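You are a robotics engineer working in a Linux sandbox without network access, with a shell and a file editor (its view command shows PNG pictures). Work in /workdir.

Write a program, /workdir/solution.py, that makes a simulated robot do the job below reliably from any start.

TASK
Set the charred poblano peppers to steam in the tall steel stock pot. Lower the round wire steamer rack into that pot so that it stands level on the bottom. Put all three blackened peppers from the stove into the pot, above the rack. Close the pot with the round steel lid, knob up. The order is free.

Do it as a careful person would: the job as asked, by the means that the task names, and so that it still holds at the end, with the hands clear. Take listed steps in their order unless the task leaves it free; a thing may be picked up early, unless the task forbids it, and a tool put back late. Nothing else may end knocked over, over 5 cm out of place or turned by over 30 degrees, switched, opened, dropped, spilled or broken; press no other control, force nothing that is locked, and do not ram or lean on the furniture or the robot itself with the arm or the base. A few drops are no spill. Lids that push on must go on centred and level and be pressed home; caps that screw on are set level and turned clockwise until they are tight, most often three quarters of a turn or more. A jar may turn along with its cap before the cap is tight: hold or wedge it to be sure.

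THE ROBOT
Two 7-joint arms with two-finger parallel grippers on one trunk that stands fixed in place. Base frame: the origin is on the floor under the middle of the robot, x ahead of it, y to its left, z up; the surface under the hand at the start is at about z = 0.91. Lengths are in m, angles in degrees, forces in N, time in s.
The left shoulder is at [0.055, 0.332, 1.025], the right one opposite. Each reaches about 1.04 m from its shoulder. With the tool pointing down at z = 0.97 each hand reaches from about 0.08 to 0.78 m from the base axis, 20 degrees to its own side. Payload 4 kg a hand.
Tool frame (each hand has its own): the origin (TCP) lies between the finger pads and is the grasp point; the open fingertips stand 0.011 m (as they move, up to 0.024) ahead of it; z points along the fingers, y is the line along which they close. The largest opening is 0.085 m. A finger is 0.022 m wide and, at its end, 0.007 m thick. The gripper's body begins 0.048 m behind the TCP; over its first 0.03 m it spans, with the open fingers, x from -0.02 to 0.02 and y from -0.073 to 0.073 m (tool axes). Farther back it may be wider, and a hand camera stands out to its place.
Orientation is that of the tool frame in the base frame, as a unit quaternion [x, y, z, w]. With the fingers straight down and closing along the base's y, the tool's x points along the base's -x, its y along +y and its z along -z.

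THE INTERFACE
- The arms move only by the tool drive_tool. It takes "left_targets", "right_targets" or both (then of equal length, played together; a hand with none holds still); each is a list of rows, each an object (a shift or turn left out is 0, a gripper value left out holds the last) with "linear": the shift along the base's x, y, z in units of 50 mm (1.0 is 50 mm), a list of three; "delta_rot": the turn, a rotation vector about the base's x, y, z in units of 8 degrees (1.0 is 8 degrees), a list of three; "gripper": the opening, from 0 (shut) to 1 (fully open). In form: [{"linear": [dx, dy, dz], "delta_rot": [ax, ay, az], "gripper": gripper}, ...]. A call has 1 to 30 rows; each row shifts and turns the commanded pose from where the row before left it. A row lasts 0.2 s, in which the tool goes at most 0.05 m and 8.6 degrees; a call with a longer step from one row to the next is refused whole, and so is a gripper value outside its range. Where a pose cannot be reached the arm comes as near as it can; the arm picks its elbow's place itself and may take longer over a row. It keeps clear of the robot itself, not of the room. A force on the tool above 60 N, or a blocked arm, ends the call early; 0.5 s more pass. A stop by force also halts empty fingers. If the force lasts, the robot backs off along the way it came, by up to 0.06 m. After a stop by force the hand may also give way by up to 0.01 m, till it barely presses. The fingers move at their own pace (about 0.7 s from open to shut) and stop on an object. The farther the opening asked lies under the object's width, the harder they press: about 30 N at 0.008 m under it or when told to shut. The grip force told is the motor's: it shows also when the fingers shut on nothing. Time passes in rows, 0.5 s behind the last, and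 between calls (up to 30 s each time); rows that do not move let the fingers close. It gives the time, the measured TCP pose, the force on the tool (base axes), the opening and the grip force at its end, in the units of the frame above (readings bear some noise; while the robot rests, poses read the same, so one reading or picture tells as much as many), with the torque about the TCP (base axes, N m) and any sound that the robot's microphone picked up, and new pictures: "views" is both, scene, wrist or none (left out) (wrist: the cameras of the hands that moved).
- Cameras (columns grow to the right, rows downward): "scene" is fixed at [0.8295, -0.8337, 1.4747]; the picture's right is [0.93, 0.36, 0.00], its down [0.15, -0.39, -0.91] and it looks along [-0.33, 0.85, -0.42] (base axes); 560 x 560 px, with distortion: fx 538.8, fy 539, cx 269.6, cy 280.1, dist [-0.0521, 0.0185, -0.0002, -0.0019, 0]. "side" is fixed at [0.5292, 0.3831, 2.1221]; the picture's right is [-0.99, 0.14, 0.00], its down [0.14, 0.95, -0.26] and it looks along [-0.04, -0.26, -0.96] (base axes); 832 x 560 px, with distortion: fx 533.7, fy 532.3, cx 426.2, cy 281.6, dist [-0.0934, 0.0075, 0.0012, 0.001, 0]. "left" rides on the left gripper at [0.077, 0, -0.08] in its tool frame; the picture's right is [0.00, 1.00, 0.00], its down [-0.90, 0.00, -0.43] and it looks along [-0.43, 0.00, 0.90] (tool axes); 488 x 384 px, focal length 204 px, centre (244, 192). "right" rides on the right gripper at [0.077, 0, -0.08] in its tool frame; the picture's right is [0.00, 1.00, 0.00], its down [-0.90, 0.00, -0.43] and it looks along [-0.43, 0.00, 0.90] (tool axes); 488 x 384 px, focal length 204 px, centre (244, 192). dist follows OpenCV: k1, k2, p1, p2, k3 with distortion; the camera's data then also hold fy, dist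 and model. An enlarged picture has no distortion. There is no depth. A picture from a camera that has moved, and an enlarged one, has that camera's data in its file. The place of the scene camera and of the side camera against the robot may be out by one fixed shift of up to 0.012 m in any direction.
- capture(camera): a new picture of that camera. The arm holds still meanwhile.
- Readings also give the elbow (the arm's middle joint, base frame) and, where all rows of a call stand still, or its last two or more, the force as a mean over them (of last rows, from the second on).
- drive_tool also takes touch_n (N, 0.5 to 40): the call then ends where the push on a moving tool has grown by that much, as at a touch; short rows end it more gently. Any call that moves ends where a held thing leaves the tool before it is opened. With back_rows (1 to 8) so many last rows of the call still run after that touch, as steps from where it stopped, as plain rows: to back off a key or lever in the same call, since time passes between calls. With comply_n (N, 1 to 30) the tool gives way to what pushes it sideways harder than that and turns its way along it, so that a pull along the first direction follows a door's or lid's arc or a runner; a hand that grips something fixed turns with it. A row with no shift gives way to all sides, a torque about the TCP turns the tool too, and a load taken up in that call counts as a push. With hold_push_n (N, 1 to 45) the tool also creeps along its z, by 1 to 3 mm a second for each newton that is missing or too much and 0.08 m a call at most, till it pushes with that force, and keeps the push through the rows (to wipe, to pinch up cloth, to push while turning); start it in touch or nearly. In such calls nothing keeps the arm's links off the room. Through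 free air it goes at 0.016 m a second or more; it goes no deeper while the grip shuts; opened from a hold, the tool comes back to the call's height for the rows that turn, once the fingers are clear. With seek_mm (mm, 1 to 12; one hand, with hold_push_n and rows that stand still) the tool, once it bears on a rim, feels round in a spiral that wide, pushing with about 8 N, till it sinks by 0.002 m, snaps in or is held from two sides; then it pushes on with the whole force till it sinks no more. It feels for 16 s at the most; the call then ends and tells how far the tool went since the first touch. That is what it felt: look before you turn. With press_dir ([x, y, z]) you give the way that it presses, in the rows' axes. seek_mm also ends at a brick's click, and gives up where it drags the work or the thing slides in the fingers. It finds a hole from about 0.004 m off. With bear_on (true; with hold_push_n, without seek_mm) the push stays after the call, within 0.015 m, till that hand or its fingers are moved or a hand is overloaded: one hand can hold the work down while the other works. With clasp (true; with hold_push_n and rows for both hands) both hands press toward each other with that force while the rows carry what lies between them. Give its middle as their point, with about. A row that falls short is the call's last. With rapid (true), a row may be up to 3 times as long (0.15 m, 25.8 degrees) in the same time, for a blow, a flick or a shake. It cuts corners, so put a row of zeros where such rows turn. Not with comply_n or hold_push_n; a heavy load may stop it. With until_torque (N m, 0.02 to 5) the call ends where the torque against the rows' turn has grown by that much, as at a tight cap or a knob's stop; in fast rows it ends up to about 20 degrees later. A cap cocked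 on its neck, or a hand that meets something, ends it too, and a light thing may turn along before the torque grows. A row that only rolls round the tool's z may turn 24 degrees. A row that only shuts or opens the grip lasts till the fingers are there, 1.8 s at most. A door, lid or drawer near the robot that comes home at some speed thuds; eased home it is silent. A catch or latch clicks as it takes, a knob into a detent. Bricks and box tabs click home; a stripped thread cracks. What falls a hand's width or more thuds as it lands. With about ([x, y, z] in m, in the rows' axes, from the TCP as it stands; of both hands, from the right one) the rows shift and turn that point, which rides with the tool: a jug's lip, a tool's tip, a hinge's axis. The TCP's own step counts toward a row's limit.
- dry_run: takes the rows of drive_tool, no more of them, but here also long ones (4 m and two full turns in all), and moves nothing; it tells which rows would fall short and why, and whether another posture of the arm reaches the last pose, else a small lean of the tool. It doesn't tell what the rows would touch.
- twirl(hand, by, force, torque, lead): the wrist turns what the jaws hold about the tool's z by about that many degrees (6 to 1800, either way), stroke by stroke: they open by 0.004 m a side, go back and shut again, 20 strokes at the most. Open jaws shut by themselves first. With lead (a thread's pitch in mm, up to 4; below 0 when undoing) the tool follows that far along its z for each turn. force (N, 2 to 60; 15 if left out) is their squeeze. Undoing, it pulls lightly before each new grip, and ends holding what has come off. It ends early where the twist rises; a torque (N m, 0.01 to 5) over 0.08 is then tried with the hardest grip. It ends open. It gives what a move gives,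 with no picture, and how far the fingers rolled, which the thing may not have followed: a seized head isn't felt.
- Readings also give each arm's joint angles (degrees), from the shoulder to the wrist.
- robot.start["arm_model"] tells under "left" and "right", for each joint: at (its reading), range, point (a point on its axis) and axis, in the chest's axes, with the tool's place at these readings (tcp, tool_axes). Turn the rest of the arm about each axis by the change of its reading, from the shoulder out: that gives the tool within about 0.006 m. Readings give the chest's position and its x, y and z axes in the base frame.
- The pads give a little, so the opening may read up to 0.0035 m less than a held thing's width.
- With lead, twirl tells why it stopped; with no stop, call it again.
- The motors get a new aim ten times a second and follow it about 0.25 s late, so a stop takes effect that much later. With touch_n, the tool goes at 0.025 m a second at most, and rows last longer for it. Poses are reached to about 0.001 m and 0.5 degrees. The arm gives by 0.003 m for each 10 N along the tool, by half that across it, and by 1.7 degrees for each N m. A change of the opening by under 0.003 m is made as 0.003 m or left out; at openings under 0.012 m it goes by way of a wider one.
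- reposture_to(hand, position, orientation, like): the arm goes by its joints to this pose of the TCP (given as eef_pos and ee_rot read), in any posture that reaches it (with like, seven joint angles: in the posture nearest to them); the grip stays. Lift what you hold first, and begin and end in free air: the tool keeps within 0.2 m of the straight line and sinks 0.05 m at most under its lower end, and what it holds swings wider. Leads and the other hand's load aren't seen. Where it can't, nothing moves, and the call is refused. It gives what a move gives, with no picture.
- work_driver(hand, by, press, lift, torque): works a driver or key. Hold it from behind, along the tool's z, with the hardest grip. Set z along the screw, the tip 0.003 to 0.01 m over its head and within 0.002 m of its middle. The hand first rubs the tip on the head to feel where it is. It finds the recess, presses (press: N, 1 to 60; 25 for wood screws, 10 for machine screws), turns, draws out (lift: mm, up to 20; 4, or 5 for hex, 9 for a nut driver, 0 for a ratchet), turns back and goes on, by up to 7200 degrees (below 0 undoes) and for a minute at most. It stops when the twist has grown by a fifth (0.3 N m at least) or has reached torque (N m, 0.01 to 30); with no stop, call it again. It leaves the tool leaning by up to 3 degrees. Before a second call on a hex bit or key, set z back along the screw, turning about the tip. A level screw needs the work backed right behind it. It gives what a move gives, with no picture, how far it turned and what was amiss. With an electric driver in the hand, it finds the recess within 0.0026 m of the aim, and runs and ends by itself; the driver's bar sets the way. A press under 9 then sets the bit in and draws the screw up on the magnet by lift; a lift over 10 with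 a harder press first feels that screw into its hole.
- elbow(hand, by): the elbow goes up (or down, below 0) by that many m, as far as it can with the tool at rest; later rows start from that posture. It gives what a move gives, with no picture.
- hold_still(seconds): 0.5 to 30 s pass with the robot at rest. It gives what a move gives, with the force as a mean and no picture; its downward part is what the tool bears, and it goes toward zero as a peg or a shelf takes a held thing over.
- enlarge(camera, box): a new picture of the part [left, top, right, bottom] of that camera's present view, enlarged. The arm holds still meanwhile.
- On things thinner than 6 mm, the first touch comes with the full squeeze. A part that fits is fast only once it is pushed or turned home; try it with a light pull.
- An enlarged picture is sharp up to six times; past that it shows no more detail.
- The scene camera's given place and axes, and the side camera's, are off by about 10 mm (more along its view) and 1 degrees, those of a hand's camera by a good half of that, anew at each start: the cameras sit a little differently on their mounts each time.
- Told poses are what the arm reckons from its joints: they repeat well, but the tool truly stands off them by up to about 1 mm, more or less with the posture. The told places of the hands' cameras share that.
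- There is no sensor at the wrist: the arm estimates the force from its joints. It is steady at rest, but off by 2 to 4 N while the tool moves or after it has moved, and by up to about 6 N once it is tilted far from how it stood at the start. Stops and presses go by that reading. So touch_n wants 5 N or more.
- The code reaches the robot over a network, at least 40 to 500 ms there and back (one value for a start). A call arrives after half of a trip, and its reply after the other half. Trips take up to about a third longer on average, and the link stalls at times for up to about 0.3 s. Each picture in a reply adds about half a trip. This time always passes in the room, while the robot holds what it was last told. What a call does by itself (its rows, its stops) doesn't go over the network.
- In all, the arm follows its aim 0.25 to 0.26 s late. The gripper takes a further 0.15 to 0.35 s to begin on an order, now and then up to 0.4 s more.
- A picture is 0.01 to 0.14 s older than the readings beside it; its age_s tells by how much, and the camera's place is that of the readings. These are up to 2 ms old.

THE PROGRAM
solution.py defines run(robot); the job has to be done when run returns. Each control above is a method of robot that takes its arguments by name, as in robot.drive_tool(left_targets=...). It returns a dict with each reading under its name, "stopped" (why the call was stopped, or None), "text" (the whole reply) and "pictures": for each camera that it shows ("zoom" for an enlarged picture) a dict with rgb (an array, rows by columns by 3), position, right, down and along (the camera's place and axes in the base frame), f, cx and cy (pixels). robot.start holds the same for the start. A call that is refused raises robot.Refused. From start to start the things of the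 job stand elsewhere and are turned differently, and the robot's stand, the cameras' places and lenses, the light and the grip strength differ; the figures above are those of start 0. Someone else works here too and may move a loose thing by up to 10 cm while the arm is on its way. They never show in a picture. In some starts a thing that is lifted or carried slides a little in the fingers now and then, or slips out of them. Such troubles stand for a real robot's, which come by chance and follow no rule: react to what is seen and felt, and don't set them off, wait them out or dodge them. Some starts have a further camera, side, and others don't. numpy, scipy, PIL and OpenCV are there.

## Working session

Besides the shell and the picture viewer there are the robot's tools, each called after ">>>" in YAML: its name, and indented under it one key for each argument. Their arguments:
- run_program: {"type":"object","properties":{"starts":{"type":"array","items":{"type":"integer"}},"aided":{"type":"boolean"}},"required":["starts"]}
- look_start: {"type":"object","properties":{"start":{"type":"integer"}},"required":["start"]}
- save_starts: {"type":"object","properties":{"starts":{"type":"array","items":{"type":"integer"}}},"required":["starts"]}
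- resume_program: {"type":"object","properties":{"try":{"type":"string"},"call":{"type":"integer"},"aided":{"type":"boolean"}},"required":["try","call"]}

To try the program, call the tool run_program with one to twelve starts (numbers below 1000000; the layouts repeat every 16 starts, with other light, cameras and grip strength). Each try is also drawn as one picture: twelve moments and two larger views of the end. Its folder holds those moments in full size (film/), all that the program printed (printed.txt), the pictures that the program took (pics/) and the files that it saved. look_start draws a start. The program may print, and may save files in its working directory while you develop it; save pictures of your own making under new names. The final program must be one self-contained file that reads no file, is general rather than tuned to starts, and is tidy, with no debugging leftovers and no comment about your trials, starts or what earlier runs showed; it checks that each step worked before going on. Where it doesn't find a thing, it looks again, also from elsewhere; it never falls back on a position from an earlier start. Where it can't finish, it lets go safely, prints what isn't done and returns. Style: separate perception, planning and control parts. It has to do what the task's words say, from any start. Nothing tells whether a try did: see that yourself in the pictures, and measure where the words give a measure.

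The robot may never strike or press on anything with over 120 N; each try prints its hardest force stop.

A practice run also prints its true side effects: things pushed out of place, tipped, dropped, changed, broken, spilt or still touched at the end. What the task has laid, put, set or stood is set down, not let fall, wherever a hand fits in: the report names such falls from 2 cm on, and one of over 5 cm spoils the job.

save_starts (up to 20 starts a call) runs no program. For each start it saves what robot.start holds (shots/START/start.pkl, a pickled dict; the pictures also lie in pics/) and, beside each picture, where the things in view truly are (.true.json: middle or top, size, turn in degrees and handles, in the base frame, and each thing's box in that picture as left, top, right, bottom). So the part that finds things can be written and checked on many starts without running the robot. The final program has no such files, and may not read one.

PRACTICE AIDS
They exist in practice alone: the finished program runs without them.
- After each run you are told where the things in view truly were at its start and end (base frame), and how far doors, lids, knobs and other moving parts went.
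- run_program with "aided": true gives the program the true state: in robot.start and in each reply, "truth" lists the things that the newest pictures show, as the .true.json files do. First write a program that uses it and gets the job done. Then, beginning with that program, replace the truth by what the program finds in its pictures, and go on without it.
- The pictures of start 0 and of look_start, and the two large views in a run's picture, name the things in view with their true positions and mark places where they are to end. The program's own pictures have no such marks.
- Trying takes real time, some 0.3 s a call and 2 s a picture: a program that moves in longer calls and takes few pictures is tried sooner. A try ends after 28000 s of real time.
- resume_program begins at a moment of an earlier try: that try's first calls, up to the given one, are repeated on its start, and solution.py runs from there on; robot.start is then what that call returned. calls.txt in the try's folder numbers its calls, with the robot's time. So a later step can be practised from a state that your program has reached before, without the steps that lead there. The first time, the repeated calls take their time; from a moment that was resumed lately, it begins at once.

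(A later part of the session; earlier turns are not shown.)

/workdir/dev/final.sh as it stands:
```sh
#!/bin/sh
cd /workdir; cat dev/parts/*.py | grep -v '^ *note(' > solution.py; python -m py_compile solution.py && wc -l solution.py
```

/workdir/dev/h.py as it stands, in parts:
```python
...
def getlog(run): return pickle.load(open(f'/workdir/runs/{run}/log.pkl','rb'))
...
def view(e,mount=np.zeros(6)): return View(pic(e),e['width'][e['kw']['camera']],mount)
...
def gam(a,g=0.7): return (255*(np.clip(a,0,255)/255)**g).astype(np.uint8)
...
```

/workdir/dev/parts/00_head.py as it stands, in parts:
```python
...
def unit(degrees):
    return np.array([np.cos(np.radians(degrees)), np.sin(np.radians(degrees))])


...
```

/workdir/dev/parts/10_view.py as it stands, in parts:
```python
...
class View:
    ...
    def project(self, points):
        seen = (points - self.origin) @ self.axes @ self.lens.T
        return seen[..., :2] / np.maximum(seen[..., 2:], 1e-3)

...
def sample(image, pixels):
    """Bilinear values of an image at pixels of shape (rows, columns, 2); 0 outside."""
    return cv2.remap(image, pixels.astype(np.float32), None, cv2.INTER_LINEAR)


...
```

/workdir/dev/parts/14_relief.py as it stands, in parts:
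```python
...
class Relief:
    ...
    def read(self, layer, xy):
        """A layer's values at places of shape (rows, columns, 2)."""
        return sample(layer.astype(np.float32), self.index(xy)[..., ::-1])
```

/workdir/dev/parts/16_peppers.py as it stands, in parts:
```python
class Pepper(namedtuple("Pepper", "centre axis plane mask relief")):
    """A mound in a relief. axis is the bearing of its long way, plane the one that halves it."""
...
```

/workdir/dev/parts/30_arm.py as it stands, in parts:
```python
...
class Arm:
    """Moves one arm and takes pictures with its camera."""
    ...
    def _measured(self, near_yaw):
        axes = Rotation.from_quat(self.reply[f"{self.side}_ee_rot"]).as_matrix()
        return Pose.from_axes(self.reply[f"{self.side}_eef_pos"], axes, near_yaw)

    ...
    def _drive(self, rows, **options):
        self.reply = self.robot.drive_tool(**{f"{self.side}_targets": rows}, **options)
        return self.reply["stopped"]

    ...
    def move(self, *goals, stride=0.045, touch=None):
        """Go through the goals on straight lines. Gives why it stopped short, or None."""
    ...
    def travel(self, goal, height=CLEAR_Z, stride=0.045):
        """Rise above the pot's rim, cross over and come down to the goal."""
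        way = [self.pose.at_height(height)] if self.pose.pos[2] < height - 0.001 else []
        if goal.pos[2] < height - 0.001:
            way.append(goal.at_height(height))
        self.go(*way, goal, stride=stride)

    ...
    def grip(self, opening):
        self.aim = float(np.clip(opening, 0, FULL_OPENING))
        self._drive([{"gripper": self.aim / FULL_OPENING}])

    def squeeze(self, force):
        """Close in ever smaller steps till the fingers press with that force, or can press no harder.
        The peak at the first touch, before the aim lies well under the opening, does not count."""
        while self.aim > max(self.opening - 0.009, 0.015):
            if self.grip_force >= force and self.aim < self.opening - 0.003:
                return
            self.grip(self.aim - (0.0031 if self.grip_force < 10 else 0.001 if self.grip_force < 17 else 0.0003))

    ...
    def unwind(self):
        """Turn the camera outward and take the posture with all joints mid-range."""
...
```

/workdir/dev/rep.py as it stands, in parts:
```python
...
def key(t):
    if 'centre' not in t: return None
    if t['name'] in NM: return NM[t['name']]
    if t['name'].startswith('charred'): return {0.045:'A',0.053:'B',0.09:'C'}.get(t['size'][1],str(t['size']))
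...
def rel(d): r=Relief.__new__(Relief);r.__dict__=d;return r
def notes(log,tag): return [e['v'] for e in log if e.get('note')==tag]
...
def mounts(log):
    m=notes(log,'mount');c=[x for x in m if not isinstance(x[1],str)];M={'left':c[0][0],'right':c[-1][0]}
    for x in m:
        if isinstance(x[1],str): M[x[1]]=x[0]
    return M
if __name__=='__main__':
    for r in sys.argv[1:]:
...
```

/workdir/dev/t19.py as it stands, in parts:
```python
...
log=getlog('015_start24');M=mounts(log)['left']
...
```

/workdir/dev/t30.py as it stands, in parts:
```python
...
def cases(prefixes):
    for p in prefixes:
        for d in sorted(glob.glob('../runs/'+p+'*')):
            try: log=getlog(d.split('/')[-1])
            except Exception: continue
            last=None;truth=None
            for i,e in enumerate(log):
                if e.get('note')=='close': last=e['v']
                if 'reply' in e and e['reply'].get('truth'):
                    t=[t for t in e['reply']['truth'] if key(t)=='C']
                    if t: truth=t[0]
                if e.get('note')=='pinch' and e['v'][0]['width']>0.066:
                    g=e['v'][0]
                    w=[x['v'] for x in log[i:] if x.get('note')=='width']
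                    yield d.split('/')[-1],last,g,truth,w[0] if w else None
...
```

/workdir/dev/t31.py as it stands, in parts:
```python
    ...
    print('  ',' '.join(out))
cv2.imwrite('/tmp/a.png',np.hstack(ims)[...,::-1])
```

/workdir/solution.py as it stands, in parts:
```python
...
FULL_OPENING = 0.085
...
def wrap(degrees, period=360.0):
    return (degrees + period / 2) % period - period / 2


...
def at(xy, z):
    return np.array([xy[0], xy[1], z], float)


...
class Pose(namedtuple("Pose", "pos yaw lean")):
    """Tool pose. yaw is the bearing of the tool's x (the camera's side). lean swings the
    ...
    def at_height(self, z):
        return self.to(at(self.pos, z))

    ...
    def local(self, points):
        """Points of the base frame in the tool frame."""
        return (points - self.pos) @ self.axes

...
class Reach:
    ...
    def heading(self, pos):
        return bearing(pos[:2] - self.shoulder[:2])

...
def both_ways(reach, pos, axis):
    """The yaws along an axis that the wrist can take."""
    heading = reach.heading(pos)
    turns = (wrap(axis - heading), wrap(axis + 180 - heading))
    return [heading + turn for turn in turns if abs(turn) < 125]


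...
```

```bash
cd /workdir/dev; sed -n 1,110p parts/10_view.py
```

```text
# ----------------------------------------------------------------------------------------------------
# Perception: pictures, and how the camera sits on the hand
# ----------------------------------------------------------------------------------------------------

class View:
    """A hand camera's picture. mount is the camera's error on its bracket: a shift and a
    rotation vector in its own axes."""

    def __init__(self, picture, opening, mount):
        self.picture = picture
        self.rgb = picture["rgb"].astype(np.float32)
        self.grey = np.log(self.rgb.mean(axis=2) + 8)
        self.lens = np.array([[picture["f"], 0, picture["cx"] - 0.5],
                              [0, picture["f"], picture["cy"] - 0.5], [0, 0, 1]])
        self.remount(mount)
        self.clear = np.ones_like(self.grey)
        self._mask_fingers(opening)
        self._edges = {}

    def remount(self, mount):
        told = np.array([self.picture[name] for name in ("right", "down", "along")]).T
        self.origin = self.picture["position"] + told @ mount[:3]
        self.axes = told @ Rotation.from_rotvec(mount[3:]).as_matrix()
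        self.tool_axes = told @ CAMERA_AXES.T
        self.tool_pos = self.picture["position"] - self.tool_axes @ CAMERA_PLACE

    def project(self, points):
        seen = (points - self.origin) @ self.axes @ self.lens.T
        return seen[..., :2] / np.maximum(seen[..., 2:], 1e-3)

    def rays(self, pixels):
        return np.insert(pixels, 2, 1, axis=-1) @ np.linalg.inv(self.lens).T @ self.axes.T

    def to_level(self, z):
        """Homography from the picture to (x, y) on the level plane at z."""
        x, y, height = self.origin - [0, 0, z]
        return np.linalg.inv(self.lens @ self.axes.T @ [[1, 0, -x], [0, 1, -y], [0, 0, -height]])

    def mask(self, points, margin, keep=False):
        """Disregard the convex body round the points or, with keep, all but it."""
        inside = np.zeros(self.grey.shape, np.uint8)
        cv2.fillConvexPoly(inside, cv2.convexHull(self.project(points.reshape(-1, 3)).astype(np.int32)), 1)
        wanted = inside if keep else 1 - inside
        self.clear *= cv2.distanceTransform(wanted, cv2.DIST_L2, 3) > margin * self.lens[0, 0]
        return self

    def _mask_fingers(self, opening):
        half, tip = opening / 2, fingertip_lead(opening)
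        blocks = [((-0.03, 0.03), (-0.04, 0.04), (-0.06, -0.055))]
        for side in (-1, 1):
            blocks += [((-0.011, 0.011), (side * half, side * (half + 0.014)), (tip - 0.04, tip)),
                       ((-0.02, 0.02), (side * (half - 0.002), side * 0.075), (-0.065, tip - 0.043))]
        for block in blocks:
            self.mask(lattice(*block) @ self.tool_axes.T + self.tool_pos, 0.035)

    def edges(self, spread):
        """Per pixel: the doubled-angle direction of edges, spread over some pixels, and clear."""
        level = round(2 * np.log2(max(spread, 0.5)))
        if level not in self._edges:
            gy, gx = np.gradient(blur(self.grey, 0.8))
            field = np.dstack([gx ** 2 - gy ** 2, 2 * gx * gy]) / (gx ** 2 + gy ** 2 + 0.03 ** 2)[..., None]
            self._edges[level] = np.dstack([blur(field, 2 ** (level / 2)), self.clear])
        return self._edges[level]

    def texture(self, fine=0.8, coarse=2.5):
        """The picture's detail, evened out for brightness and contrast."""
        detail = blur(self.grey, fine) - blur(self.grey, coarse)
        return detail / np.sqrt(blur(detail ** 2, coarse) + 1e-4)


def blur(image, sigma):
    return cv2.GaussianBlur(image, (0, 0), sigma)


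def sample(image, pixels):
    """Bilinear values of an image at pixels of shape (rows, columns, 2); 0 outside."""
    return cv2.remap(image, pixels.astype(np.float32), None, cv2.INTER_LINEAR)


def warp(image, homography, shape):
    """The image resampled to shape; homography leads from the result to the image."""
    return cv2.warpPerspective(image, homography, shape[::-1], flags=cv2.INTER_LINEAR | cv2.WARP_INVERSE_MAP)


def track_corners(views):
    """Corners of the first view and where they are in the others (NaN where lost)."""
    def trackable(view):
        detail = blur(view.grey, 0.7) - blur(view.grey, 6)
        return np.clip(128 + 60 * detail / np.sqrt(blur(detail ** 2, 8) + 1e-3), 0, 255).astype(np.uint8)

    first, base = views[0], trackable(views[0])
    room = cv2.erode(first.clear, np.ones((15, 15)), borderValue=0).astype(np.uint8)
    corners = cv2.goodFeaturesToTrack(base, 500, 0.03, 8, mask=room, blockSize=7)
    tracks = []
    for view in views[1:]:
        homography = np.linalg.inv(view.to_level(WORKTOP)) @ first.to_level(WORKTOP)
        other = warp(trackable(view), homography, base.shape)
        there, found, _ = cv2.calcOpticalFlowPyrLK(base, other, corners, None, winSize=(15, 15), maxLevel=2)
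        back, _, _ = cv2.calcOpticalFlowPyrLK(other, base, there, None, winSize=(15, 15), maxLevel=2)
        pixels = cv2.perspectiveTransform(there, homography)
        seen = sample(cv2.erode(view.clear, np.ones((15, 15)), borderValue=0), pixels)[:, 0] > 0.99
        good = seen & (found[:, 0] > 0) & (np.linalg.norm(back - corners, axis=2)[:, 0] < 0.5)
        tracks.append(np.where(good[:, None], pixels[:, 0], np.nan))
    tracks = np.array(tracks)
    keep = np.isfinite(tracks[..., 0]).sum(axis=0) >= 3
    return corners[keep, 0].astype(float), tracks[:, keep]
```

```bash
cd /workdir/dev; cat > t32.py <<'E'
from rep import *
def ccases(prefixes):
    for p in prefixes:
        for d in sorted(glob.glob('../runs/'+p+'*')):
            name=d.split('/')[-1]
            try: log=getlog(name)
            except Exception: continue
            truth=None;M=mounts(log)
            for i,e in enumerate(log):
                if e.get('note')=='close': last=e['v'];views=[x for x in log[:i] if 'pic' in x][-7:]
                if 'reply' in e and e['reply'].get('truth'):
                    t=[t for t in e['reply']['truth'] if key(t)=='C']
                    if t: truth=t[0]
                if e.get('note')=='pinch' and e['v'][0]['width']>0.066:
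                    n=[x['n'] for x in log[:i] if 'n' in x][-1]
                    yield name,n,[view(x,M['right']) for x in views],last,e['v'][0],truth
                    break
def rect(V,t,z,k=3):
    al,ac=np.meshgrid(np.arange(-80,80,1/k)/1e3,np.arange(-60,60,1/k)/1e3)
    xy=np.array(t['centre'][:2])+al[...,None]*unit(t['yaw'])-ac[...,None]*unit(t['yaw']+90)
    return sample(V.rgb,V.project(np.dstack([xy,np.full(al.shape,z)]))),xy
if __name__=='__main__':
    ims=[]
    for name,n,V,last,g,t in ccases(sys.argv[1:]):
        im,xy=rect(V[0],t,t['centre'][2]);im=gam(im*255/np.percentile(im,98),0.6).copy()
        r=rel(last[0]);P=min([Pepper(relief=r,**p) for p in last[1]],key=lambda p:np.linalg.norm(p.centre-t['centre'][:2]))
        cs,_=cv2.findContours((r.read(P.mask,xy)>0.5).astype(np.uint8),cv2.RETR_EXTERNAL,cv2.CHAIN_APPROX_NONE);cv2.drawContours(im,cs,-1,(255,255,0),1)
        for a in range(0,480,30):
            for b in range(0,360,30): cv2.circle(im,(a,b),1+(a==240 and b==180)*2,(255,0,0),-1)
        cv2.putText(im,name+' %d'%n,(3,14),0,0.5,(0,255,0))
        ims.append(im)
    ims=ims[:6]
    cv2.imwrite('/tmp/a.png',np.vstack([np.hstack(ims[:3]),np.hstack(ims[3:6])])[...,::-1])
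E
python t32.py 043_start2010 043_start33 043_start41 043_start43 043_start48 043_start56
```

```text
(no output)
```

View /tmp/a.png

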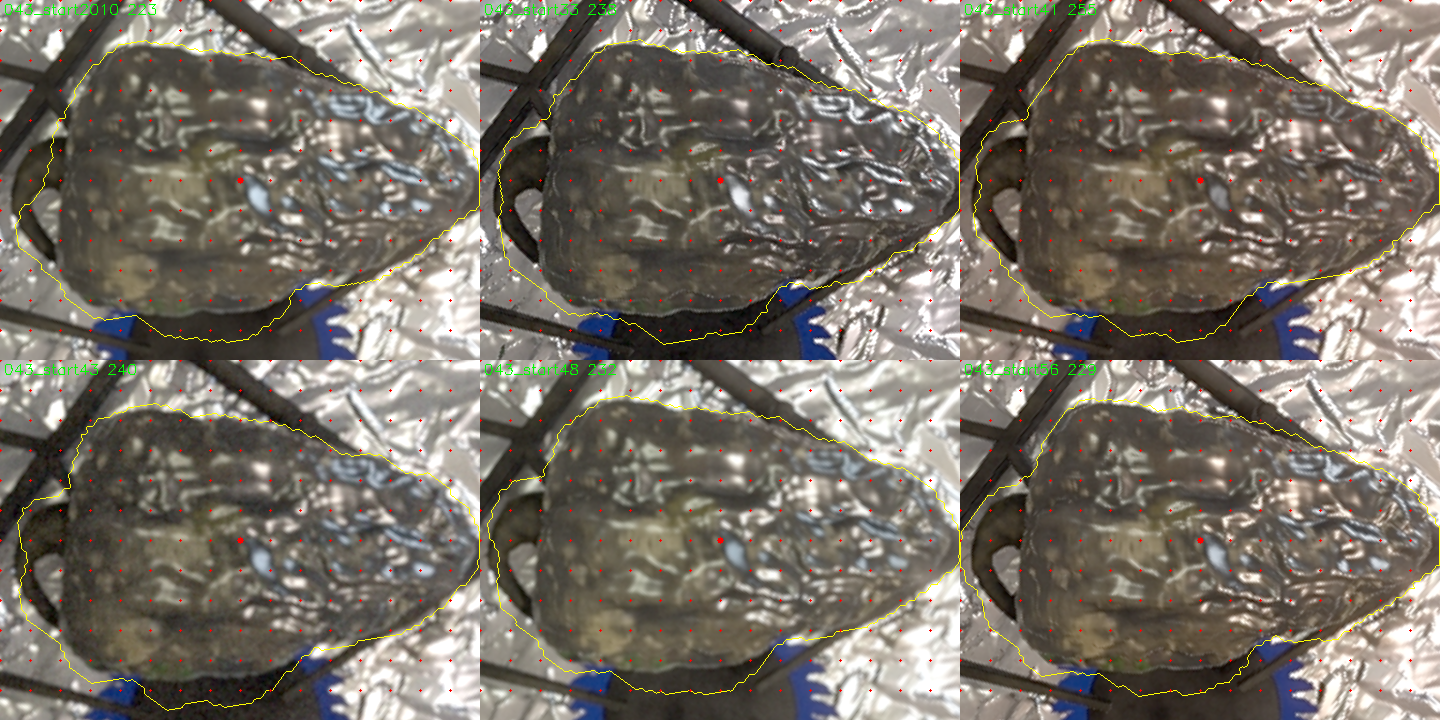

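```bash
cd /workdir/runs; for r in 050 051 052; do echo == $r; head -3 ${r}_start3007/calls.txt; wc -l < ${r}_start3007/calls.txt; done; cat 051_start3007/solution.py; awk '$2>368 && $2<412' 049_start3007/calls.txt
```

```text
== 050
1 4.6 s drive_tool
2 10.1 s reposture_to
3 12.6 s drive_tool
255
== 051
1 4.6 s drive_tool
2 10.1 s reposture_to
3 12.6 s drive_tool
256
== 052
1 4.6 s drive_tool
2 10.1 s reposture_to
3 12.6 s drive_tool
277
def run(robot):
    def show(r):
        t = [t for t in robot.capture(camera='right')['truth'] if t['name'].startswith('charred') and t['size'][1] > 0.08]
        print(r['clock'], r['right_eef_pos'], r['right_ee_rot'], r['right_gripper_width'], r['right_grasp_force'], [(x['centre'], x['yaw'], x['tilt']) for x in t])
    show(robot.start)
    for k in range(3):
        show(robot.hold_still(seconds=4))
232 371.3 s drive_tool
233 371.4 s capture
234 374.1 s drive_tool
235 375.5 s drive_tool
236 376.8 s drive_tool
237 377.4 s drive_tool
238 379.2 s drive_tool
239 380.0 s drive_tool
240 380.8 s drive_tool
241 381.6 s drive_tool
242 382.4 s drive_tool
243 383.2 s drive_tool
244 384.5 s drive_tool
245 385.7 s drive_tool
246 387.5 s drive_tool
247 394.1 s drive_tool
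248 396.7 s drive_tool
249 404.0 s drive_tool
250 404.1 s capture
251 406.4 s drive_tool
252 407.1 s drive_tool
253 407.9 s drive_tool
254 408.7 s drive_tool
255 410.1 s drive_tool
256 411.5 s drive_tool
```

```bash
cd /workdir; cat > dev/endure.py <<'E'
import numpy as np
from scipy.spatial.transform import Rotation as R
PRE = None      # opening to ask for first
FORCE = 21
def run(robot):
    def where(r):
        t = [t for t in robot.capture(camera='right')['truth'] if t['name'].startswith('charred') and t['size'][1] > 0.08]
        if not t: return None
        M = R.from_quat(r['right_ee_rot']).as_matrix()
        return np.round((np.array(t[0]['centre']) - r['right_eef_pos']) @ M * 1000).tolist(), t[0]['tilt']
    def show(r, tag):
        print(tag, r['clock'], r['right_gripper_width'], r['right_grasp_force'], where(r), (r['stopped'] or '')[:60])
    r = robot.start; aim = AIM
    show(r, 'start')
    if PRE is not None:
        aim = PRE
        r = robot.drive_tool(right_targets=[{"gripper": aim / 0.085}]); show(r, 'pre')
    s = np.linspace(0, 1, 16); s = s * s * (3 - 2 * s)
    rows = [{"linear": [0, d * x / 0.05, 0]} for d in (0.15, -0.15) for x in np.diff(s)]
    last = r
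    for k in range(40):
        r = robot.drive_tool(right_targets=rows)
        if r['stopped'] or abs(r['right_grasp_force'] - last['right_grasp_force']) > 2.5 or abs(r['right_gripper_width'] - last['right_gripper_width']) > 0.0004:
            show(r, k)
            if r['right_grasp_force'] < 2: break
            while r['right_grasp_force'] < FORCE and aim > r['right_gripper_width'] - 0.009:
                aim -= 0.001 if r['right_grasp_force'] < 17 else 0.0003
                r = robot.drive_tool(right_targets=[{"gripper": aim / 0.085}])
            print('  tight', round(aim, 4), r['right_gripper_width'], r['right_grasp_force'])
        last = r
    show(r, 'end')
AIM = 0.0608
E
cp dev/endure.py solution.py
```

```text
(no output)
```

>>> resume_program:
  try: "049_start3007"
  call: 248
  aided: true

```text
start 3007: the program ran to its end; ended at 464 s after 20 calls; force stops 0; side effects: chile was dropped, not set down; charred poblano pepper was let fall 22 cm into its place; picture: runs/053_start3007/film.png
truly, at the start (base frame, m): steamer rack middle [0.73, 0.17, 0.931], turned -90.0 degrees; tamale pot top [0.5, -0.03, 0.917], turned 0.0 degrees; charred poblano pepper middle [0.551, -0.347, 0.968], turned 70.0 degrees; tamale pot middle [0.5, -0.03, 1.008], turned 0.0 degrees; charred poblano pepper middle [0.613, -0.315, 0.964], turned 73.0 degrees; charred poblano pepper middle [0.585, -0.434, 0.972], turned -144.0 degrees; tamale pot lid middle [0.412, 0.285, 0.942], turned 130.0 degrees; burner cap middle [0.55, -0.375, 0.93], turned -90.0 degrees; left rear burner knob middle [0.314, -0.355, 0.832], turned to 128.0 degrees (shut 0.0, open 170.0); left front burner knob middle [0.314, -0.245, 0.832], turned to 128.0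 degrees (shut 0.0, open 170.0); burner grate middle [0.665, -0.375, 0.93], turned -90.0 degrees; oven dial middle [0.314, -0.55, 0.832], turned to 0.0 degrees (shut 0.0, open 270.0); tongs middle [0.407, 0.672, 0.927], turned 0.0 degrees
truly, at the end (base frame, m): steamer rack middle [0.5, -0.03, 0.936], turned -39.0 degrees; charred poblano pepper middle [0.455, -0.045, 0.973], turned -17.0 degrees; tamale pot middle [0.5, -0.03, 1.008], turned 0.0 degrees; charred poblano pepper middle [0.487, 0.013, 0.974], turned -66.0 degrees; charred poblano pepper middle [0.613, -0.302, 0.961], turned 67.0 degrees; tamale pot lid middle [0.412, 0.285, 0.942], turned 130.0 degrees; burner cap middle [0.55, -0.375, 0.93], turned -90.0 degrees; burner grate middle [0.665, -0.375, 0.93], turned -90.0 degrees; burner cap middle [0.78, -0.375, 0.93], turned -90.0 degrees; tongs middle [0.407, 0.672, 0.927], turned 0.0 degrees; spoon rest middle [0.703, -0.558, 0.924], turned -1.0 degrees; raw poblano pepper middle [0.705, 0.589, 0.942], turned -170.0 degrees; left rear burner knob middle [0.314, -0.355, 0.832], turned to 128.0 degrees (shut 0.0, open 170.0); raw poblano pepper middle [0.689, 0.642, 0.941], turned 11.0 degrees; dinner plate middle [0.695, 0.615, 0.924], turned -90.0 degrees
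truly, parts that move: left rear burner knob turns from 0 (shut) to 170 (open) degrees: 128 at the start, 128 to 128 on the way, 128 at the end; left front burner knob turns from 0 (shut) to 170 (open) degrees: 128 at the start, 128 to 128 on the way, 128 at the end; oven dial turns from 0 (shut) to 270 (open) degrees: 0 at the start, 0 to 0 on the way, 0 at the end
start 396.7 0.068 26.4 ([32.0, -0.0, -2.0], 1) 
2 416.7 0.068 18.2 ([34.0, -0.0, -1.0], 3) 
  tight 0.0605 0.0672 26.5
5 437.9 0.0664 18.1 ([36.0, -0.0, 1.0], 9) 
  tight 0.0593 0.0655 26.5
9 463.9 0.0577 0.0 ([70.0, -12.0, 240.0], 162) stopped in row 10 (right hand): the held thing left the tool
end 463.9 0.0577 0.0 ([70.0, -12.0, 240.0], 162) stopped in row 10 (right hand): the held thing left the tool
```

```bash
cd /workdir; sed -e 's/^PRE = None/PRE = 0.0/' dev/endure.py > solution.py; python - <<'E'
s=open('/workdir/solution.py').read()
s=s.replace("""            while r['right_grasp_force'] < FORCE and aim > r['right_gripper_width'] - 0.009:""","""            while False:""")
open('/workdir/solution.py','w').write(s)
E
```

```text
(no output)
```

>>> resume_program:
  try: "049_start3007"
  call: 248
  aided: true

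```text
start 3007: the program ran to its end; ended at 664 s after 50 calls; force stops 0; side effects: chile is still touched; picture: runs/054_start3007/film.png
truly, at the start (base frame, m): steamer rack middle [0.73, 0.17, 0.931], turned -90.0 degrees; tamale pot top [0.5, -0.03, 0.917], turned 0.0 degrees; charred poblano pepper middle [0.551, -0.347, 0.968], turned 70.0 degrees; tamale pot middle [0.5, -0.03, 1.008], turned 0.0 degrees; charred poblano pepper middle [0.613, -0.315, 0.964], turned 73.0 degrees; charred poblano pepper middle [0.585, -0.434, 0.972], turned -144.0 degrees; tamale pot lid middle [0.412, 0.285, 0.942], turned 130.0 degrees; burner cap middle [0.55, -0.375, 0.93], turned -90.0 degrees; left rear burner knob middle [0.314, -0.355, 0.832], turned to 128.0 degrees (shut 0.0, open 170.0); left front burner knob middle [0.314, -0.245, 0.832], turned to 128.0 degrees (shut 0.0, open 170.0); burner grate middle [0.665, -0.375, 0.93], turned -90.0 degrees; oven dial middle [0.314, -0.55, 0.832], turned to 0.0 degrees (shut 0.0, open 270.0); tongs middle [0.407, 0.672, 0.927], turned 0.0 degrees
truly, at the end (base frame, m): steamer rack middle [0.5, -0.03, 0.936], turned -39.0 degrees; charred poblano pepper middle [0.455, -0.045, 0.973], turned -17.0 degrees; tamale pot middle [0.5, -0.03, 1.008], turned 0.0 degrees; charred poblano pepper middle [0.487, 0.013, 0.974], turned -66.0 degrees; charred poblano pepper middle [0.592, -0.432, 1.177], turned -153.0 degrees; tamale pot lid middle [0.412, 0.285, 0.942], turned 130.0 degrees; burner cap middle [0.55, -0.375, 0.93], turned -90.0 degrees; burner grate middle [0.665, -0.375, 0.93], turned -90.0 degrees; spoon rest middle [0.703, -0.558, 0.924], turned -1.0 degrees; burner cap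 middle [0.78, -0.375, 0.93], turned -90.0 degrees; tongs middle [0.407, 0.672, 0.927], turned 0.0 degrees; burner cap middle [0.55, -0.725, 0.93], turned -90.0 degrees; burner grate middle [0.665, -0.725, 0.93], turned -90.0 degrees; raw poblano pepper middle [0.705, 0.589, 0.942], turned -170.0 degrees; burner cap middle [0.78, -0.725, 0.93], turned -90.0 degrees; raw poblano pepper middle [0.689, 0.642, 0.941], turned 11.0 degrees
truly, parts that move: left rear burner knob turns from 0 (shut) to 170 (open) degrees: 128 at the start, 128 to 128 on the way, 128 at the end; left front burner knob turns from 0 (shut) to 170 (open) degrees: 128 at the start, 128 to 128 on the way, 128 at the end; oven dial turns from 0 (shut) to 270 (open) degrees: 0 at the start, 0 to 0 on the way, 0 at the end
start 396.7 0.068 26.4 ([32.0, -0.0, -2.0], 1) 
pre 397.6 0.068 26.1 ([32.0, 0.0, -2.0], 1) 
6 444.0 0.0664 26.8 ([36.0, -0.0, 1.0], 6) 
  tight 0.0 0.0664 26.8
16 510.2 0.0647 23.8 ([38.0, -0.0, 5.0], 14) 
  tight 0.0 0.0647 23.8
24 563.7 0.0619 27.9 ([39.0, 1.0, 15.0], 33) 
  tight 0.0 0.0619 27.9
25 570.5 0.0613 26.2 ([40.0, 1.0, 16.0], 36) 
  tight 0.0 0.0613 26.2
34 630.0 0.0608 24.2 ([39.0, 2.0, 19.0], 43) 
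  tight 0.0 0.0608 24.2
39 663.2 0.0599 27.8 ([39.0, 2.0, 23.0], 49) 
  tight 0.0 0.0599 27.8
end 663.2 0.0599 27.8 ([39.0, 2.0, 22.0], 49)
```

```bash
cd /workdir; cat > dev/endure2.py <<'E'

POLICIES = [(30, 0, 21), (30, 0, 99), (21, 8, 21), (21, 8, 99), (21, 8, 10)]
def run(robot):
    out = open('ev.txt', 'w')
    def P(*a): print(*a, file=out, flush=True)
    arm = Arm(robot, 'right')
    def C():
        for cam in ('right', 'scene'):
            t = [t for t in robot.capture(camera=cam)['truth'] if t['name'].startswith('charred') and t['size'][1] > 0.08]
            if t: return t[0]
    def where():
        t = C()
        return None if t is None else (np.round(arm.pose.local(np.array(t['centre'])) * 1000).tolist(), t['tilt'])
    def tight(force):
        if force > 50:
            if arm.aim > 0: arm.grip(0)
        else: arm.squeeze(force)
    arm.unwind()
    t0 = C(); home = np.array(t0['centre'])
    n = 0
    for trial in range(30):
        along, dyaw, force = POLICIES[trial % len(POLICIES)]
        arm.grip(FULL_OPENING)
        t = C()
        if t is None or t['centre'][2] < 0.9: P('gone', t); break
        flip = -1 if t['tilt'] > 90 else 1
        pos = at(np.array(t['centre'][:2]) + along / 1000 * unit(t['yaw']) + flip * dyaw * 0.0004 * unit(t['yaw'] + 90), max(t['centre'][2] - 0.003, 0.966))
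        yaw = min(both_ways(arm.reach, pos, t['yaw'] + flip * dyaw), key=lambda y: abs(y - arm.reach.heading(pos)))
        pose = Pose(pos, yaw)
        try:
            arm.travel(pose.at_height(1.05), height=1.10)
            arm.move(pose, stride=0.008, touch=6)
            miss = arm.pose.pos[2] - pos[2]
            arm.grip(0.076 if along > 25 else 0.08); arm.squeeze(min(force, 21)); tight(force)
            P('trial', trial, (along, dyaw, force), 'tilt', t['tilt'], 'miss %.4f' % miss, arm.opening, arm.grip_force, where())
            back = pose_up = arm.pose.at_height(1.06)
            lost = arm.move(pose_up, stride=0.01)
            s = np.linspace(0, 1, 16); s = s * s * (3 - 2 * s)
            rows = [{"linear": [0, d * x / 0.05, 0]} for d in (-0.04, 0.04) for x in np.diff(s)]
            for k in range(9):
                o, f = arm.opening, arm.grip_force
                w = where()
                P('  ', k, arm.reply['clock'], o, f, w, (lost or '')[:50])
                if lost or f < 2 or o < 0.03: lost = True; break
                if k == 8 or (w and min(w[1], 180 - w[1]) > 25): break
                tight(force)
                lost = arm._drive(rows)
            P('result', (along, dyaw, force), 'LOST' if lost else 'held')
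            if lost: arm.pose = arm._measured(arm.pose.yaw)
            else:
                t = C()
                if np.linalg.norm(np.array(t['centre'][:2]) - home[:2]) > 0.012 or abs(wrap(t['yaw'] - t0['yaw'])) > 10:
                    p = at(home[:2] + along / 1000 * unit(t0['yaw']), 1.06)
                    y = min(both_ways(arm.reach, p, t0['yaw'] + dyaw), key=lambda y: abs(y - arm.reach.heading(p)))
                    if abs(wrap(y - arm.pose.yaw - t0['yaw'] + t['yaw'])) < 40: arm.move(Pose(p, y), stride=0.02)
                arm.move(arm.pose.at_height(0.97), stride=0.008, touch=6)
            arm.grip(FULL_OPENING)
            arm.move(arm.pose.at_height(1.10))
        except (Trouble, robot.Refused) as e:
            P('trouble', e); arm.grip(FULL_OPENING); arm.move(arm.pose.at_height(1.12))
E
cat dev/parts/[0-2]*.py dev/parts/30_arm.py dev/endure2.py | grep -v '^ *note(' > solution.py; python -m py_compile solution.py; grep -n "def both_ways" -A6 dev/parts/*.py
```

```text
dev/parts/21_hand.py:32:def both_ways(reach, pos, axis):
dev/parts/21_hand.py-33-    """The yaws along an axis that the wrist can take."""
dev/parts/21_hand.py-34-    heading = reach.heading(pos)
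dev/parts/21_hand.py-35-    turns = (wrap(axis - heading), wrap(axis + 180 - heading))
dev/parts/21_hand.py-36-    return [heading + turn for turn in turns if abs(turn) < 125]
dev/parts/21_hand.py-37-
dev/parts/21_hand.py-38-
```

>>> run_program:
  starts: [3007,46,2011,3000]
  aided: true

```text
start 3007: the program ran to its end; ended at 2389 s after 1084 calls; force stops 0; side effects: none; picture: runs/055_start3007/film.png
truly, at the start (base frame, m): steamer rack middle [0.73, 0.17, 0.931], turned -90.0 degrees; tamale pot top [0.5, -0.03, 0.917], turned 0.0 degrees; charred poblano pepper middle [0.551, -0.347, 0.968], turned 70.0 degrees; tamale pot middle [0.5, -0.03, 1.008], turned 0.0 degrees; charred poblano pepper middle [0.613, -0.315, 0.964], turned 73.0 degrees; charred poblano pepper middle [0.585, -0.434, 0.972], turned -144.0 degrees; tamale pot lid middle [0.412, 0.285, 0.942], turned 130.0 degrees; burner cap middle [0.55, -0.375, 0.93], turned -90.0 degrees; left rear burner knob middle [0.314, -0.355, 0.832], turned to 128.0 degrees (shut 0.0, open 170.0); left front burner knob middle [0.314, -0.245, 0.832], turned to 128.0 degrees (shut 0.0, open 170.0); burner grate middle [0.665, -0.375, 0.93], turned -90.0 degrees; oven dial middle [0.314, -0.55, 0.832], turned to 0.0 degrees (shut 0.0, open 270.0); tongs middle [0.407, 0.672, 0.927], turned 0.0 degrees
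truly, at the end (base frame, m): steamer rack middle [0.73, 0.17, 0.931], turned -90.0 degrees; tamale pot top [0.5, -0.03, 0.917], turned 0.0 degrees; charred poblano pepper middle [0.551, -0.346, 0.968], turned 71.0 degrees; tamale pot middle [0.5, -0.03, 1.008], turned 0.0 degrees; charred poblano pepper middle [0.61, -0.312, 0.963], turned 71.0 degrees; charred poblano pepper middle [0.587, -0.433, 0.972], turned -139.0 degrees; tamale pot lid middle [0.412, 0.285, 0.942], turned 130.0 degrees; burner cap middle [0.55, -0.375, 0.93], turned -90.0 degrees; burner grate middle [0.665, -0.375, 0.93], turned -90.0 degrees; spoon rest middle [0.703, -0.558, 0.924], turned -1.0 degrees; burner cap middle [0.78, -0.375, 0.93], turned -90.0 degrees; burner cap middle [0.55, -0.725, 0.93], turned -90.0 degrees; burner grate middle [0.665, -0.725, 0.93], turned -90.0 degrees; left rear burner knob middle [0.314, -0.355, 0.832], turned to 128.0 degrees (shut 0.0, open 170.0); burner cap middle [0.78, -0.725, 0.93], turned -90.0 degrees; tongs middle [0.407, 0.672, 0.927], turned 0.0 degrees
truly, parts that move: left rear burner knob turns from 0 (shut) to 170 (open) degrees: 128 at the start, 128 to 128 on the way, 128 at the end; left front burner knob turns from 0 (shut) to 170 (open) degrees: 128 at the start, 128 to 128 on the way, 128 at the end; oven dial turns from 0 (shut) to 270 (open) degrees: 0 at the start, 0 to 0 on the way, 0 at the end

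start 46: the program ran to its end; ended at 1902 s after 1023 calls; force stops 0; side effects: none; picture: runs/055_start46/film.png
truly, at the start (base frame, m): steamer rack middle [0.828, 0.136, 0.931], turned 102.0 degrees; tamale pot top [0.528, 0.028, 0.918], turned 176.0 degrees; charred poblano pepper middle [0.651, -0.247, 0.968], turned 70.0 degrees; tamale pot middle [0.528, 0.029, 1.008], turned 176.0 degrees; charred poblano pepper middle [0.713, -0.215, 0.964], turned 73.0 degrees; charred poblano pepper middle [0.685, -0.334, 0.972], turned -144.0 degrees; tamale pot lid middle [0.506, 0.427, 0.942], turned -174.0 degrees; left rear burner knob middle [0.414, -0.255, 0.832], turned to 128.0 degrees (shut 0.0, open 170.0); oven dial middle [0.414, -0.45, 0.832], turned to 0.0 degrees (shut 0.0, open 270.0); burner cap middle [0.65, -0.275, 0.93], turned -90.0 degrees; left front burner knob middle [0.414, -0.145, 0.832], turned to 128.0 degrees (shut 0.0, open 170.0); right rear burner knob middle [0.414, -0.645, 0.832], turned to 128.0 degrees (shut 0.0, open 170.0); burner grate middle [0.765, -0.275, 0.93], turned -90.0 degrees; burner cap middle [0.65, -0.625, 0.93], turned -90.0 degrees
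truly, at the end (base frame, m): steamer rack middle [0.828, 0.136, 0.931], turned 102.0 degrees; tamale pot top [0.528, 0.028, 0.918], turned 176.0 degrees; charred poblano pepper middle [0.662, -0.248, 0.968], turned 72.0 degrees; tamale pot middle [0.528, 0.029, 1.008], turned 176.0 degrees; charred poblano pepper middle [0.723, -0.209, 0.961], turned 69.0 degrees; charred poblano pepper middle [0.667, -0.315, 0.983], turned -114.0 degrees; tamale pot lid middle [0.506, 0.427, 0.942], turned -174.0 degrees; burner cap middle [0.65, -0.275, 0.93], turned -90.0 degrees; burner grate middle [0.779, -0.277, 0.93], turned -89.0 degrees; burner cap middle [0.88, -0.275, 0.93], turned -90.0 degrees; spoon rest middle [0.831, -0.472, 0.924], turned 14.0 degrees; burner cap middle [0.65, -0.625, 0.93], turned -90.0 degrees; burner grate middle [0.765, -0.625, 0.93], turned -90.0 degrees; left rear burner knob middle [0.414, -0.255, 0.832], turned to 128.0 degrees (shut 0.0, open 170.0); oven dial middle [0.414, -0.45, 0.832], turned to 0.0 degrees (shut 0.0, open 270.0); burner cap middle [0.88, -0.625, 0.93], turned -90.0 degrees
truly, parts that move: left rear burner knob turns from 0 (shut) to 170 (open) degrees: 128 at the start, 128 to 128 on the way, 128 at the end; oven dial turns from 0 (shut) to 270 (open) degrees: 0 at the start, 0 to 0 on the way, 0 at the end; left front burner knob turns from 0 (shut) to 170 (open) degrees: 128 at the start, 128 to 128 on the way, 128 at the end; right rear burner knob turns from 0 (shut) to 170 (open) degrees: 128 at the start, 128 to 128 on the way, 128 at the end

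start 2011: the program ran to its end; ended at 1826 s after 912 calls; force stops 0; side effects: none; picture: runs/055_start2011/film.png
truly, at the start (base frame, m): steamer rack middle [0.83, 0.27, 0.931], turned -90.0 degrees; tamale pot top [0.494, 0.052, 0.917], turned 87.0 degrees; charred poblano pepper middle [0.651, -0.247, 0.968], turned 70.0 degrees; tamale pot middle [0.494, 0.052, 1.008], turned 87.0 degrees; charred poblano pepper middle [0.713, -0.215, 0.964], turned 73.0 degrees; charred poblano pepper middle [0.685, -0.334, 0.972], turned -144.0 degrees; tamale pot lid middle [0.499, 0.411, 0.942], turned -15.0 degrees; left rear burner knob middle [0.414, -0.255, 0.832], turned to 128.0 degrees (shut 0.0, open 170.0); oven dial middle [0.414, -0.45, 0.832], turned to 0.0 degrees (shut 0.0, open 270.0); burner cap middle [0.65, -0.275, 0.93], turned -90.0 degrees; left front burner knob middle [0.414, -0.145, 0.832], turned to 128.0 degrees (shut 0.0, open 170.0); right rear burner knob middle [0.414, -0.645, 0.832], turned to 128.0 degrees (shut 0.0, open 170.0); burner grate middle [0.765, -0.275, 0.93], turned -90.0 degrees; burner cap middle [0.65, -0.625, 0.93], turned -90.0 degrees
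truly, at the end (base frame, m): steamer rack middle [0.83, 0.27, 0.931], turned -90.0 degrees; tamale pot top [0.494, 0.052, 0.917], turned 87.0 degrees; charred poblano pepper middle [0.65, -0.238, 0.968], turned 67.0 degrees; tamale pot middle [0.494, 0.052, 1.008], turned 87.0 degrees; charred poblano pepper middle [0.71, -0.21, 0.963], turned 71.0 degrees; charred poblano pepper middle [0.616, -0.474, 0.928], turned -10.0 degrees; tamale pot lid middle [0.499, 0.411, 0.942], turned -15.0 degrees; burner cap middle [0.65, -0.625, 0.93], turned -90.0 degrees; burner grate middle [0.765, -0.625, 0.93], turned -90.0 degrees; burner cap middle [0.65, -0.275, 0.93], turned -90.0 degrees; spoon rest middle [0.807, -0.458, 0.924], turned -2.0 degrees; burner grate middle [0.767, -0.275, 0.93], turned -90.0 degrees; burner cap middle [0.88, -0.625, 0.93], turned -90.0 degrees; oven dial middle [0.414, -0.45, 0.832], turned to 0.0 degrees (shut 0.0, open 270.0); burner cap middle [0.88, -0.275, 0.93], turned -90.0 degrees; left rear burner knob middle [0.414, -0.255, 0.832], turned to 128.0 degrees (shut 0.0, open 170.0)
truly, parts that move: left rear burner knob turns from 0 (shut) to 170 (open) degrees: 128 at the start, 128 to 128 on the way, 128 at the end; oven dial turns from 0 (shut) to 270 (open) degrees: 0 at the start, 0 to 0 on the way, 0 at the end; left front burner knob turns from 0 (shut) to 170 (open) degrees: 128 at the start, 128 to 128 on the way, 128 at the end; right rear burner knob turns from 0 (shut) to 170 (open) degrees: 128 at the start, 128 to 128 on the way, 128 at the end

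start 3000: the program ran to its end; ended at 2557 s after 1157 calls; force stops 0; side effects: none; picture: runs/055_start3000/film.png
truly, at the start (base frame, m): steamer rack middle [0.831, 0.185, 0.931], turned 179.0 degrees; tamale pot top [0.551, -0.031, 0.918], turned -179.0 degrees; charred poblano pepper middle [0.651, -0.297, 0.968], turned 70.0 degrees; tamale pot middle [0.551, -0.03, 1.009], turned -179.0 degrees; charred poblano pepper middle [0.713, -0.265, 0.964], turned 73.0 degrees; charred poblano pepper middle [0.685, -0.384, 0.972], turned -144.0 degrees; tamale pot lid middle [0.543, 0.345, 0.942], turned -154.0 degrees; left rear burner knob middle [0.414, -0.305, 0.832], turned to 128.0 degrees (shut 0.0, open 170.0); left front burner knob middle [0.414, -0.195, 0.832], turned to 128.0 degrees (shut 0.0, open 170.0); burner cap middle [0.65, -0.325, 0.93], turned -90.0 degrees; oven dial middle [0.414, -0.5, 0.832], turned to 0.0 degrees (shut 0.0, open 270.0); burner grate middle [0.765, -0.325, 0.93], turned -90.0 degrees
truly, at the end (base frame, m): steamer rack middle [0.831, 0.185, 0.931], turned 179.0 degrees; tamale pot top [0.551, -0.031, 0.918], turned -179.0 degrees; charred poblano pepper middle [0.648, -0.293, 0.968], turned 69.0 degrees; tamale pot middle [0.551, -0.03, 1.009], turned -179.0 degrees; charred poblano pepper middle [0.708, -0.26, 0.963], turned 71.0 degrees; charred poblano pepper middle [0.687, -0.379, 0.972], turned -143.0 degrees; tamale pot lid middle [0.543, 0.345, 0.942], turned -154.0 degrees; burner cap middle [0.65, -0.325, 0.93], turned -90.0 degrees; burner grate middle [0.762, -0.323, 0.93], turned -91.0 degrees; spoon rest middle [0.803, -0.508, 0.924], turned -1.0 degrees; burner cap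 middle [0.88, -0.325, 0.93], turned -90.0 degrees; burner cap middle [0.65, -0.675, 0.93], turned -90.0 degrees; burner grate middle [0.765, -0.675, 0.93], turned -90.0 degrees; left rear burner knob middle [0.414, -0.305, 0.832], turned to 128.0 degrees (shut 0.0, open 170.0); oven dial middle [0.414, -0.5, 0.832], turned to 0.0 degrees (shut 0.0, open 270.0); burner cap middle [0.88, -0.675, 0.93], turned -90.0 degrees
truly, parts that move: left rear burner knob turns from 0 (shut) to 170 (open) degrees: 128 at the start, 128 to 128 on the way, 128 at the end; left front burner knob turns from 0 (shut) to 170 (open) degrees: 128 at the start, 128 to 128 on the way, 128 at the end; oven dial turns from 0 (shut) to 270 (open) degrees: 0 at the start, 0 to 0 on the way, 0 at the end
```

```bash
cd /workdir; sh dev/final.sh; cat > dev/t33.py <<'E'
import sys,re,glob,numpy as np,collections,ast
for f in sorted(sum([glob.glob('/workdir/runs/%s*/ev.txt'%p) for p in sys.argv[1:]],[])):
    print(f.split('/')[-2]);S=collections.defaultdict(list)
    for l in open(f):
        if l.startswith('trial'):
            pol=re.search(r'\(.*?\)',l).group();m=re.search(r'tilt (\d+) miss (\S+) (\S+) (\S+) \((\[.*?\]), (\d+)',l)
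            if not m: ev=['?'];last=None;continue
            last=np.array(eval(m[5]));ev=['%.0f/%.0f'%(1e3*float(m[3]),float(m[4]))+('' if int(m[1])<8 else 't'+m[1])];k=0
        elif l.startswith('   '):
            k=l.split()[0];m=re.search(r'\((\[.*?\]), (\d+)',l)
            if m and last is not None:
                p=np.array(eval(m[1]));d=np.linalg.norm(p-last);last=p
                if 1.9<d<30: ev.append('%.0f'%d)
        elif l.startswith('result'):
            S[pol].append(ev[0]+':'+','.join(ev[1:])+(' X'+k if 'LOST' in l else ''))
        else: S['other'].append(l.strip()[:30])
    for p in S: print('  ',p,' | '.join(S[p]))
E
python dev/t33.py 055
```

```text
1322 solution.py
055_start2011
   (30, 0, 21) 70/23:2 | 68/22:2 X7 | 67/23:4,3 X4 | 66/23: X2 | 59/22t157: X0 | 14/1t143: X0
   (30, 0, 99) 69/36:6 | 64/35t43:10 | 50/31t124: X0 | 44/33t133:10 | 59/37t24: | 0/30t155: X0
   (21, 8, 21) 73/23: | 72/23:2,3 | 36/23t101: | 70/22t177: | 61/22t31:18 X0 | 14/1t169: X0
   (21, 8, 99) 72/36:4 | 72/37:2 | 65/36t48: | 70/37t178: | 60/37t29: | 0/31t169:10 X0
   (21, 8, 10) 73/14: | 73/12:2,2,2 | 71/16:3 | 71/16t178: X1 | 36/17t47: | 15/1t169: X0
055_start3000
   (30, 0, 21) 70/26: | 69/22: | 69/22:3,4 | 68/21:2 | 68/22:2 | 68/25:2
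   (30, 0, 99) 70/32:2 | 68/32:2,4 | 68/34:2,4 | 67/32:2,2 | 67/32:2 | 67/32:4
   (21, 8, 21) 74/21:2,3 | 73/22:2,2 | 73/21:2 | 72/22:3 | 72/22:2 | 72/22:2,2,2
   (21, 8, 99) 74/31:2 | 73/31:2 | 72/33:2,3 | 72/31: | 72/32:2 | 72/32:2,2
   (21, 8, 10) 75/14:2 | 74/14:2 | 73/13:3 | 74/11:2 | 84/0:2,4,2 | 72/22:2,2
055_start3007
   (30, 0, 21) 69/22:5,2 | 69/22:2,2 | 70/22: | 70/22:3,4 | 70/22:2,2 | 14/0: X0
   (30, 0, 99) 70/26:2,2 | 69/27: | 69/28:6 | 70/27:2,2,2,2,4 | 70/27:3 | 70/28:2,4,2,2
   (21, 8, 21) 74/27:2,2 | 74/21:2,3 | 15/0: X0 | 75/21:3,2 | 75/21:2,2 | 74/26:2,2,2
   (21, 8, 99) 74/28:2 | 74/28:3,2,3 | 74/27:2,2 | 74/27:3 | 74/27:2 | 74/27:2,3
   (21, 8, 10) 76/12:2,2,2 | 75/14:2,2 | 75/16:2,2 | 75/17:2 | 75/17:2 | 76/11:2
055_start46
   (30, 0, 21) 70/22:2,5 | 69/26:2 | 70/22:7 | 70/22:2 X7 | 36/22t79: X0 | 37/21t31: X0
   (30, 0, 99) 68/35:2 | 69/33:5 | 69/33:4 | 36/34t85: | 35/34t97:4 | 39/32t32: X0
   (21, 8, 21) 75/22: | 75/22:2 | 75/23: | 65/22t48:9 X0 | 40/22t38: X0 | 43/21t34: X0
   (21, 8, 99) 74/32:2 | 74/33:2,3,2 | 74/33:2 | 50/29t52:23 X0 | 43/32t47: X0 | 37/34t57:6
   (21, 8, 10) 75/16:3,2 | 75/18: | 75/17:2 | 49/12t127:18 X0 | 43/16t64:17 X0 | 65/15t36:24 X0
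```

```bash
cd /workdir; grep -B3 -A2 -E "^trial.* 0\.01[0-9]* 0\.[0-9] " runs/055_start3007/ev.txt | cut -c1-130; grep -A10 -E "^trial (5|10|15) " runs/055_start2011/ev.txt | cut -c1-110; cd dev; python - <<'E'
from rep import *
o=[]
for d in sorted(glob.glob('../runs/0[34]*/log.pkl')):
    n=d.split('/')[-2]
    try: o.append((round([x[1] for x in notes(getlog(n),'width') if len(x)==3][0]),n.split('start')[1]))
    except Exception: pass
print(sorted(set(o)))
E
```

```text
   7 985.6 0.0664 27.1 ([35.0, -1.0, 2.0], 7) 
   8 992.4 0.0664 26.0 ([34.0, -0.0, 2.0], 8) 
result (30, 0, 99) held
trial 12 (21, 8, 21) tilt 0 miss 0.0536 0.0151 0.2 ([21.0, -0.0, 51.0], 0)
   0 1035.7 0.0151 0.0 ([21.0, 0.0, 88.0], 0) 
result (21, 8, 21) LOST
--
   7 2010.5 0.0753 15.7 ([20.0, 0.0, -1.0], 1) 
   8 2017.3 0.0753 15.3 ([21.0, -0.0, -1.0], 1) 
result (21, 8, 10) held
trial 25 (30, 0, 21) tilt 0 miss 0.0489 0.014 0.1 ([30.0, 0.0, 46.0], 0)
   0 2058.7 0.014 0.0 ([30.0, 1.0, 88.0], 0) 
result (30, 0, 21) LOST
trial 5 (30, 0, 21) tilt 0 miss 0.0000 0.068 22.5 ([29.0, -1.0, -3.0], 0)
   0 474.2 0.068 22.0 ([29.0, -1.0, -2.0], 7) 
   1 481.2 0.068 22.0 ([30.0, -0.0, -2.0], 7) 
   2 488.3 0.068 22.0 ([28.0, -0.0, -1.0], 7) 
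   3 495.4 0.068 21.9 ([29.0, -1.0, -2.0], 7) 
   4 502.5 0.068 22.1 ([29.0, -0.0, -1.0], 7) 
   5 509.6 0.0677 22.4 ([29.0, -0.0, -1.0], 6) 
   6 516.6 0.0677 22.7 ([29.0, -1.0, -1.0], 6) 
   7 519.9 0.0733 0.0 ([10.0, 25.0, 94.0], 43) stopped in row 12 (right hand): the held thing lef
result (30, 0, 21) LOST
trial 6 (30, 0, 99) tilt 43 miss 0.0000 0.0636 34.8 ([31.0, 0.0, 0.0], 46)
--
trial 10 (30, 0, 21) tilt 0 miss 0.0000 0.0672 22.7 ([30.0, -0.0, -3.0], 0)
   0 843.3 0.0665 19.4 ([32.0, -0.0, -0.0], 4) 
   1 854.6 0.0653 19.5 ([34.0, -0.0, 2.0], 6) 
   2 865.9 0.0653 23.1 ([33.0, -0.0, 3.0], 6) 
   3 873.0 0.0653 23.0 ([34.0, -0.0, 2.0], 7) 
   4 877.9 0.0585 0.0 ([53.0, 3.0, 99.0], 124) stopped in row 20 (right hand): the held thing lef
result (30, 0, 21) LOST
trial 11 (30, 0, 99) tilt 124 miss 0.0158 0.05 31.0 ([32.0, -2.0, 14.0], 121)
   0 912.5 0.0128 10.3 ([62.0, -6.0, 25.0], 90) stopped in row 5 (right hand): the held thing left
result (30, 0, 99) LOST
trial 12 (21, 8, 21) tilt 101 miss 0.0279 0.0364 23.0 ([-22.0, -0.0, 22.0], 96)
--
trial 15 (30, 0, 21) tilt 1 miss 0.0000 0.066 22.7 ([30.0, -0.0, -3.0], 1)
   0 1125.7 0.066 22.1 ([30.0, 1.0, -2.0], 7) 
   1 1132.8 0.066 22.2 ([31.0, 1.0, -1.0], 7) 
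   2 1137.0 0.0604 0.1 ([14.0, 27.0, 70.0], 73) stopped in row 17 (right hand): the held thing lef
result (30, 0, 21) LOST
trial 16 (30, 0, 99) tilt 133 miss 0.0000 0.044 33.1 ([36.0, -3.0, 2.0], 115)
   0 1185.1 0.0332 37.1 ([41.0, -5.0, 10.0], 88) 
result (30, 0, 99) held
trial 17 (21, 8, 21) tilt 177 miss 0.0000 0.07 22.3 ([23.0, -0.0, -1.0], 177)
   0 1223.1 0.07 22.6 ([22.0, -1.0, -1.0], 171) 
   1 1230.1 0.07 22.3 ([23.0, -0.0, 0.0], 171) 
[(22, '43'), (26, '48'), (30, '56'), (36, '46'), (38, '44'), (38, '49'), (40, '2011'), (42, '2010'), (42, '33'), (42, '41'), (43, '36'), (43, '51')]
```

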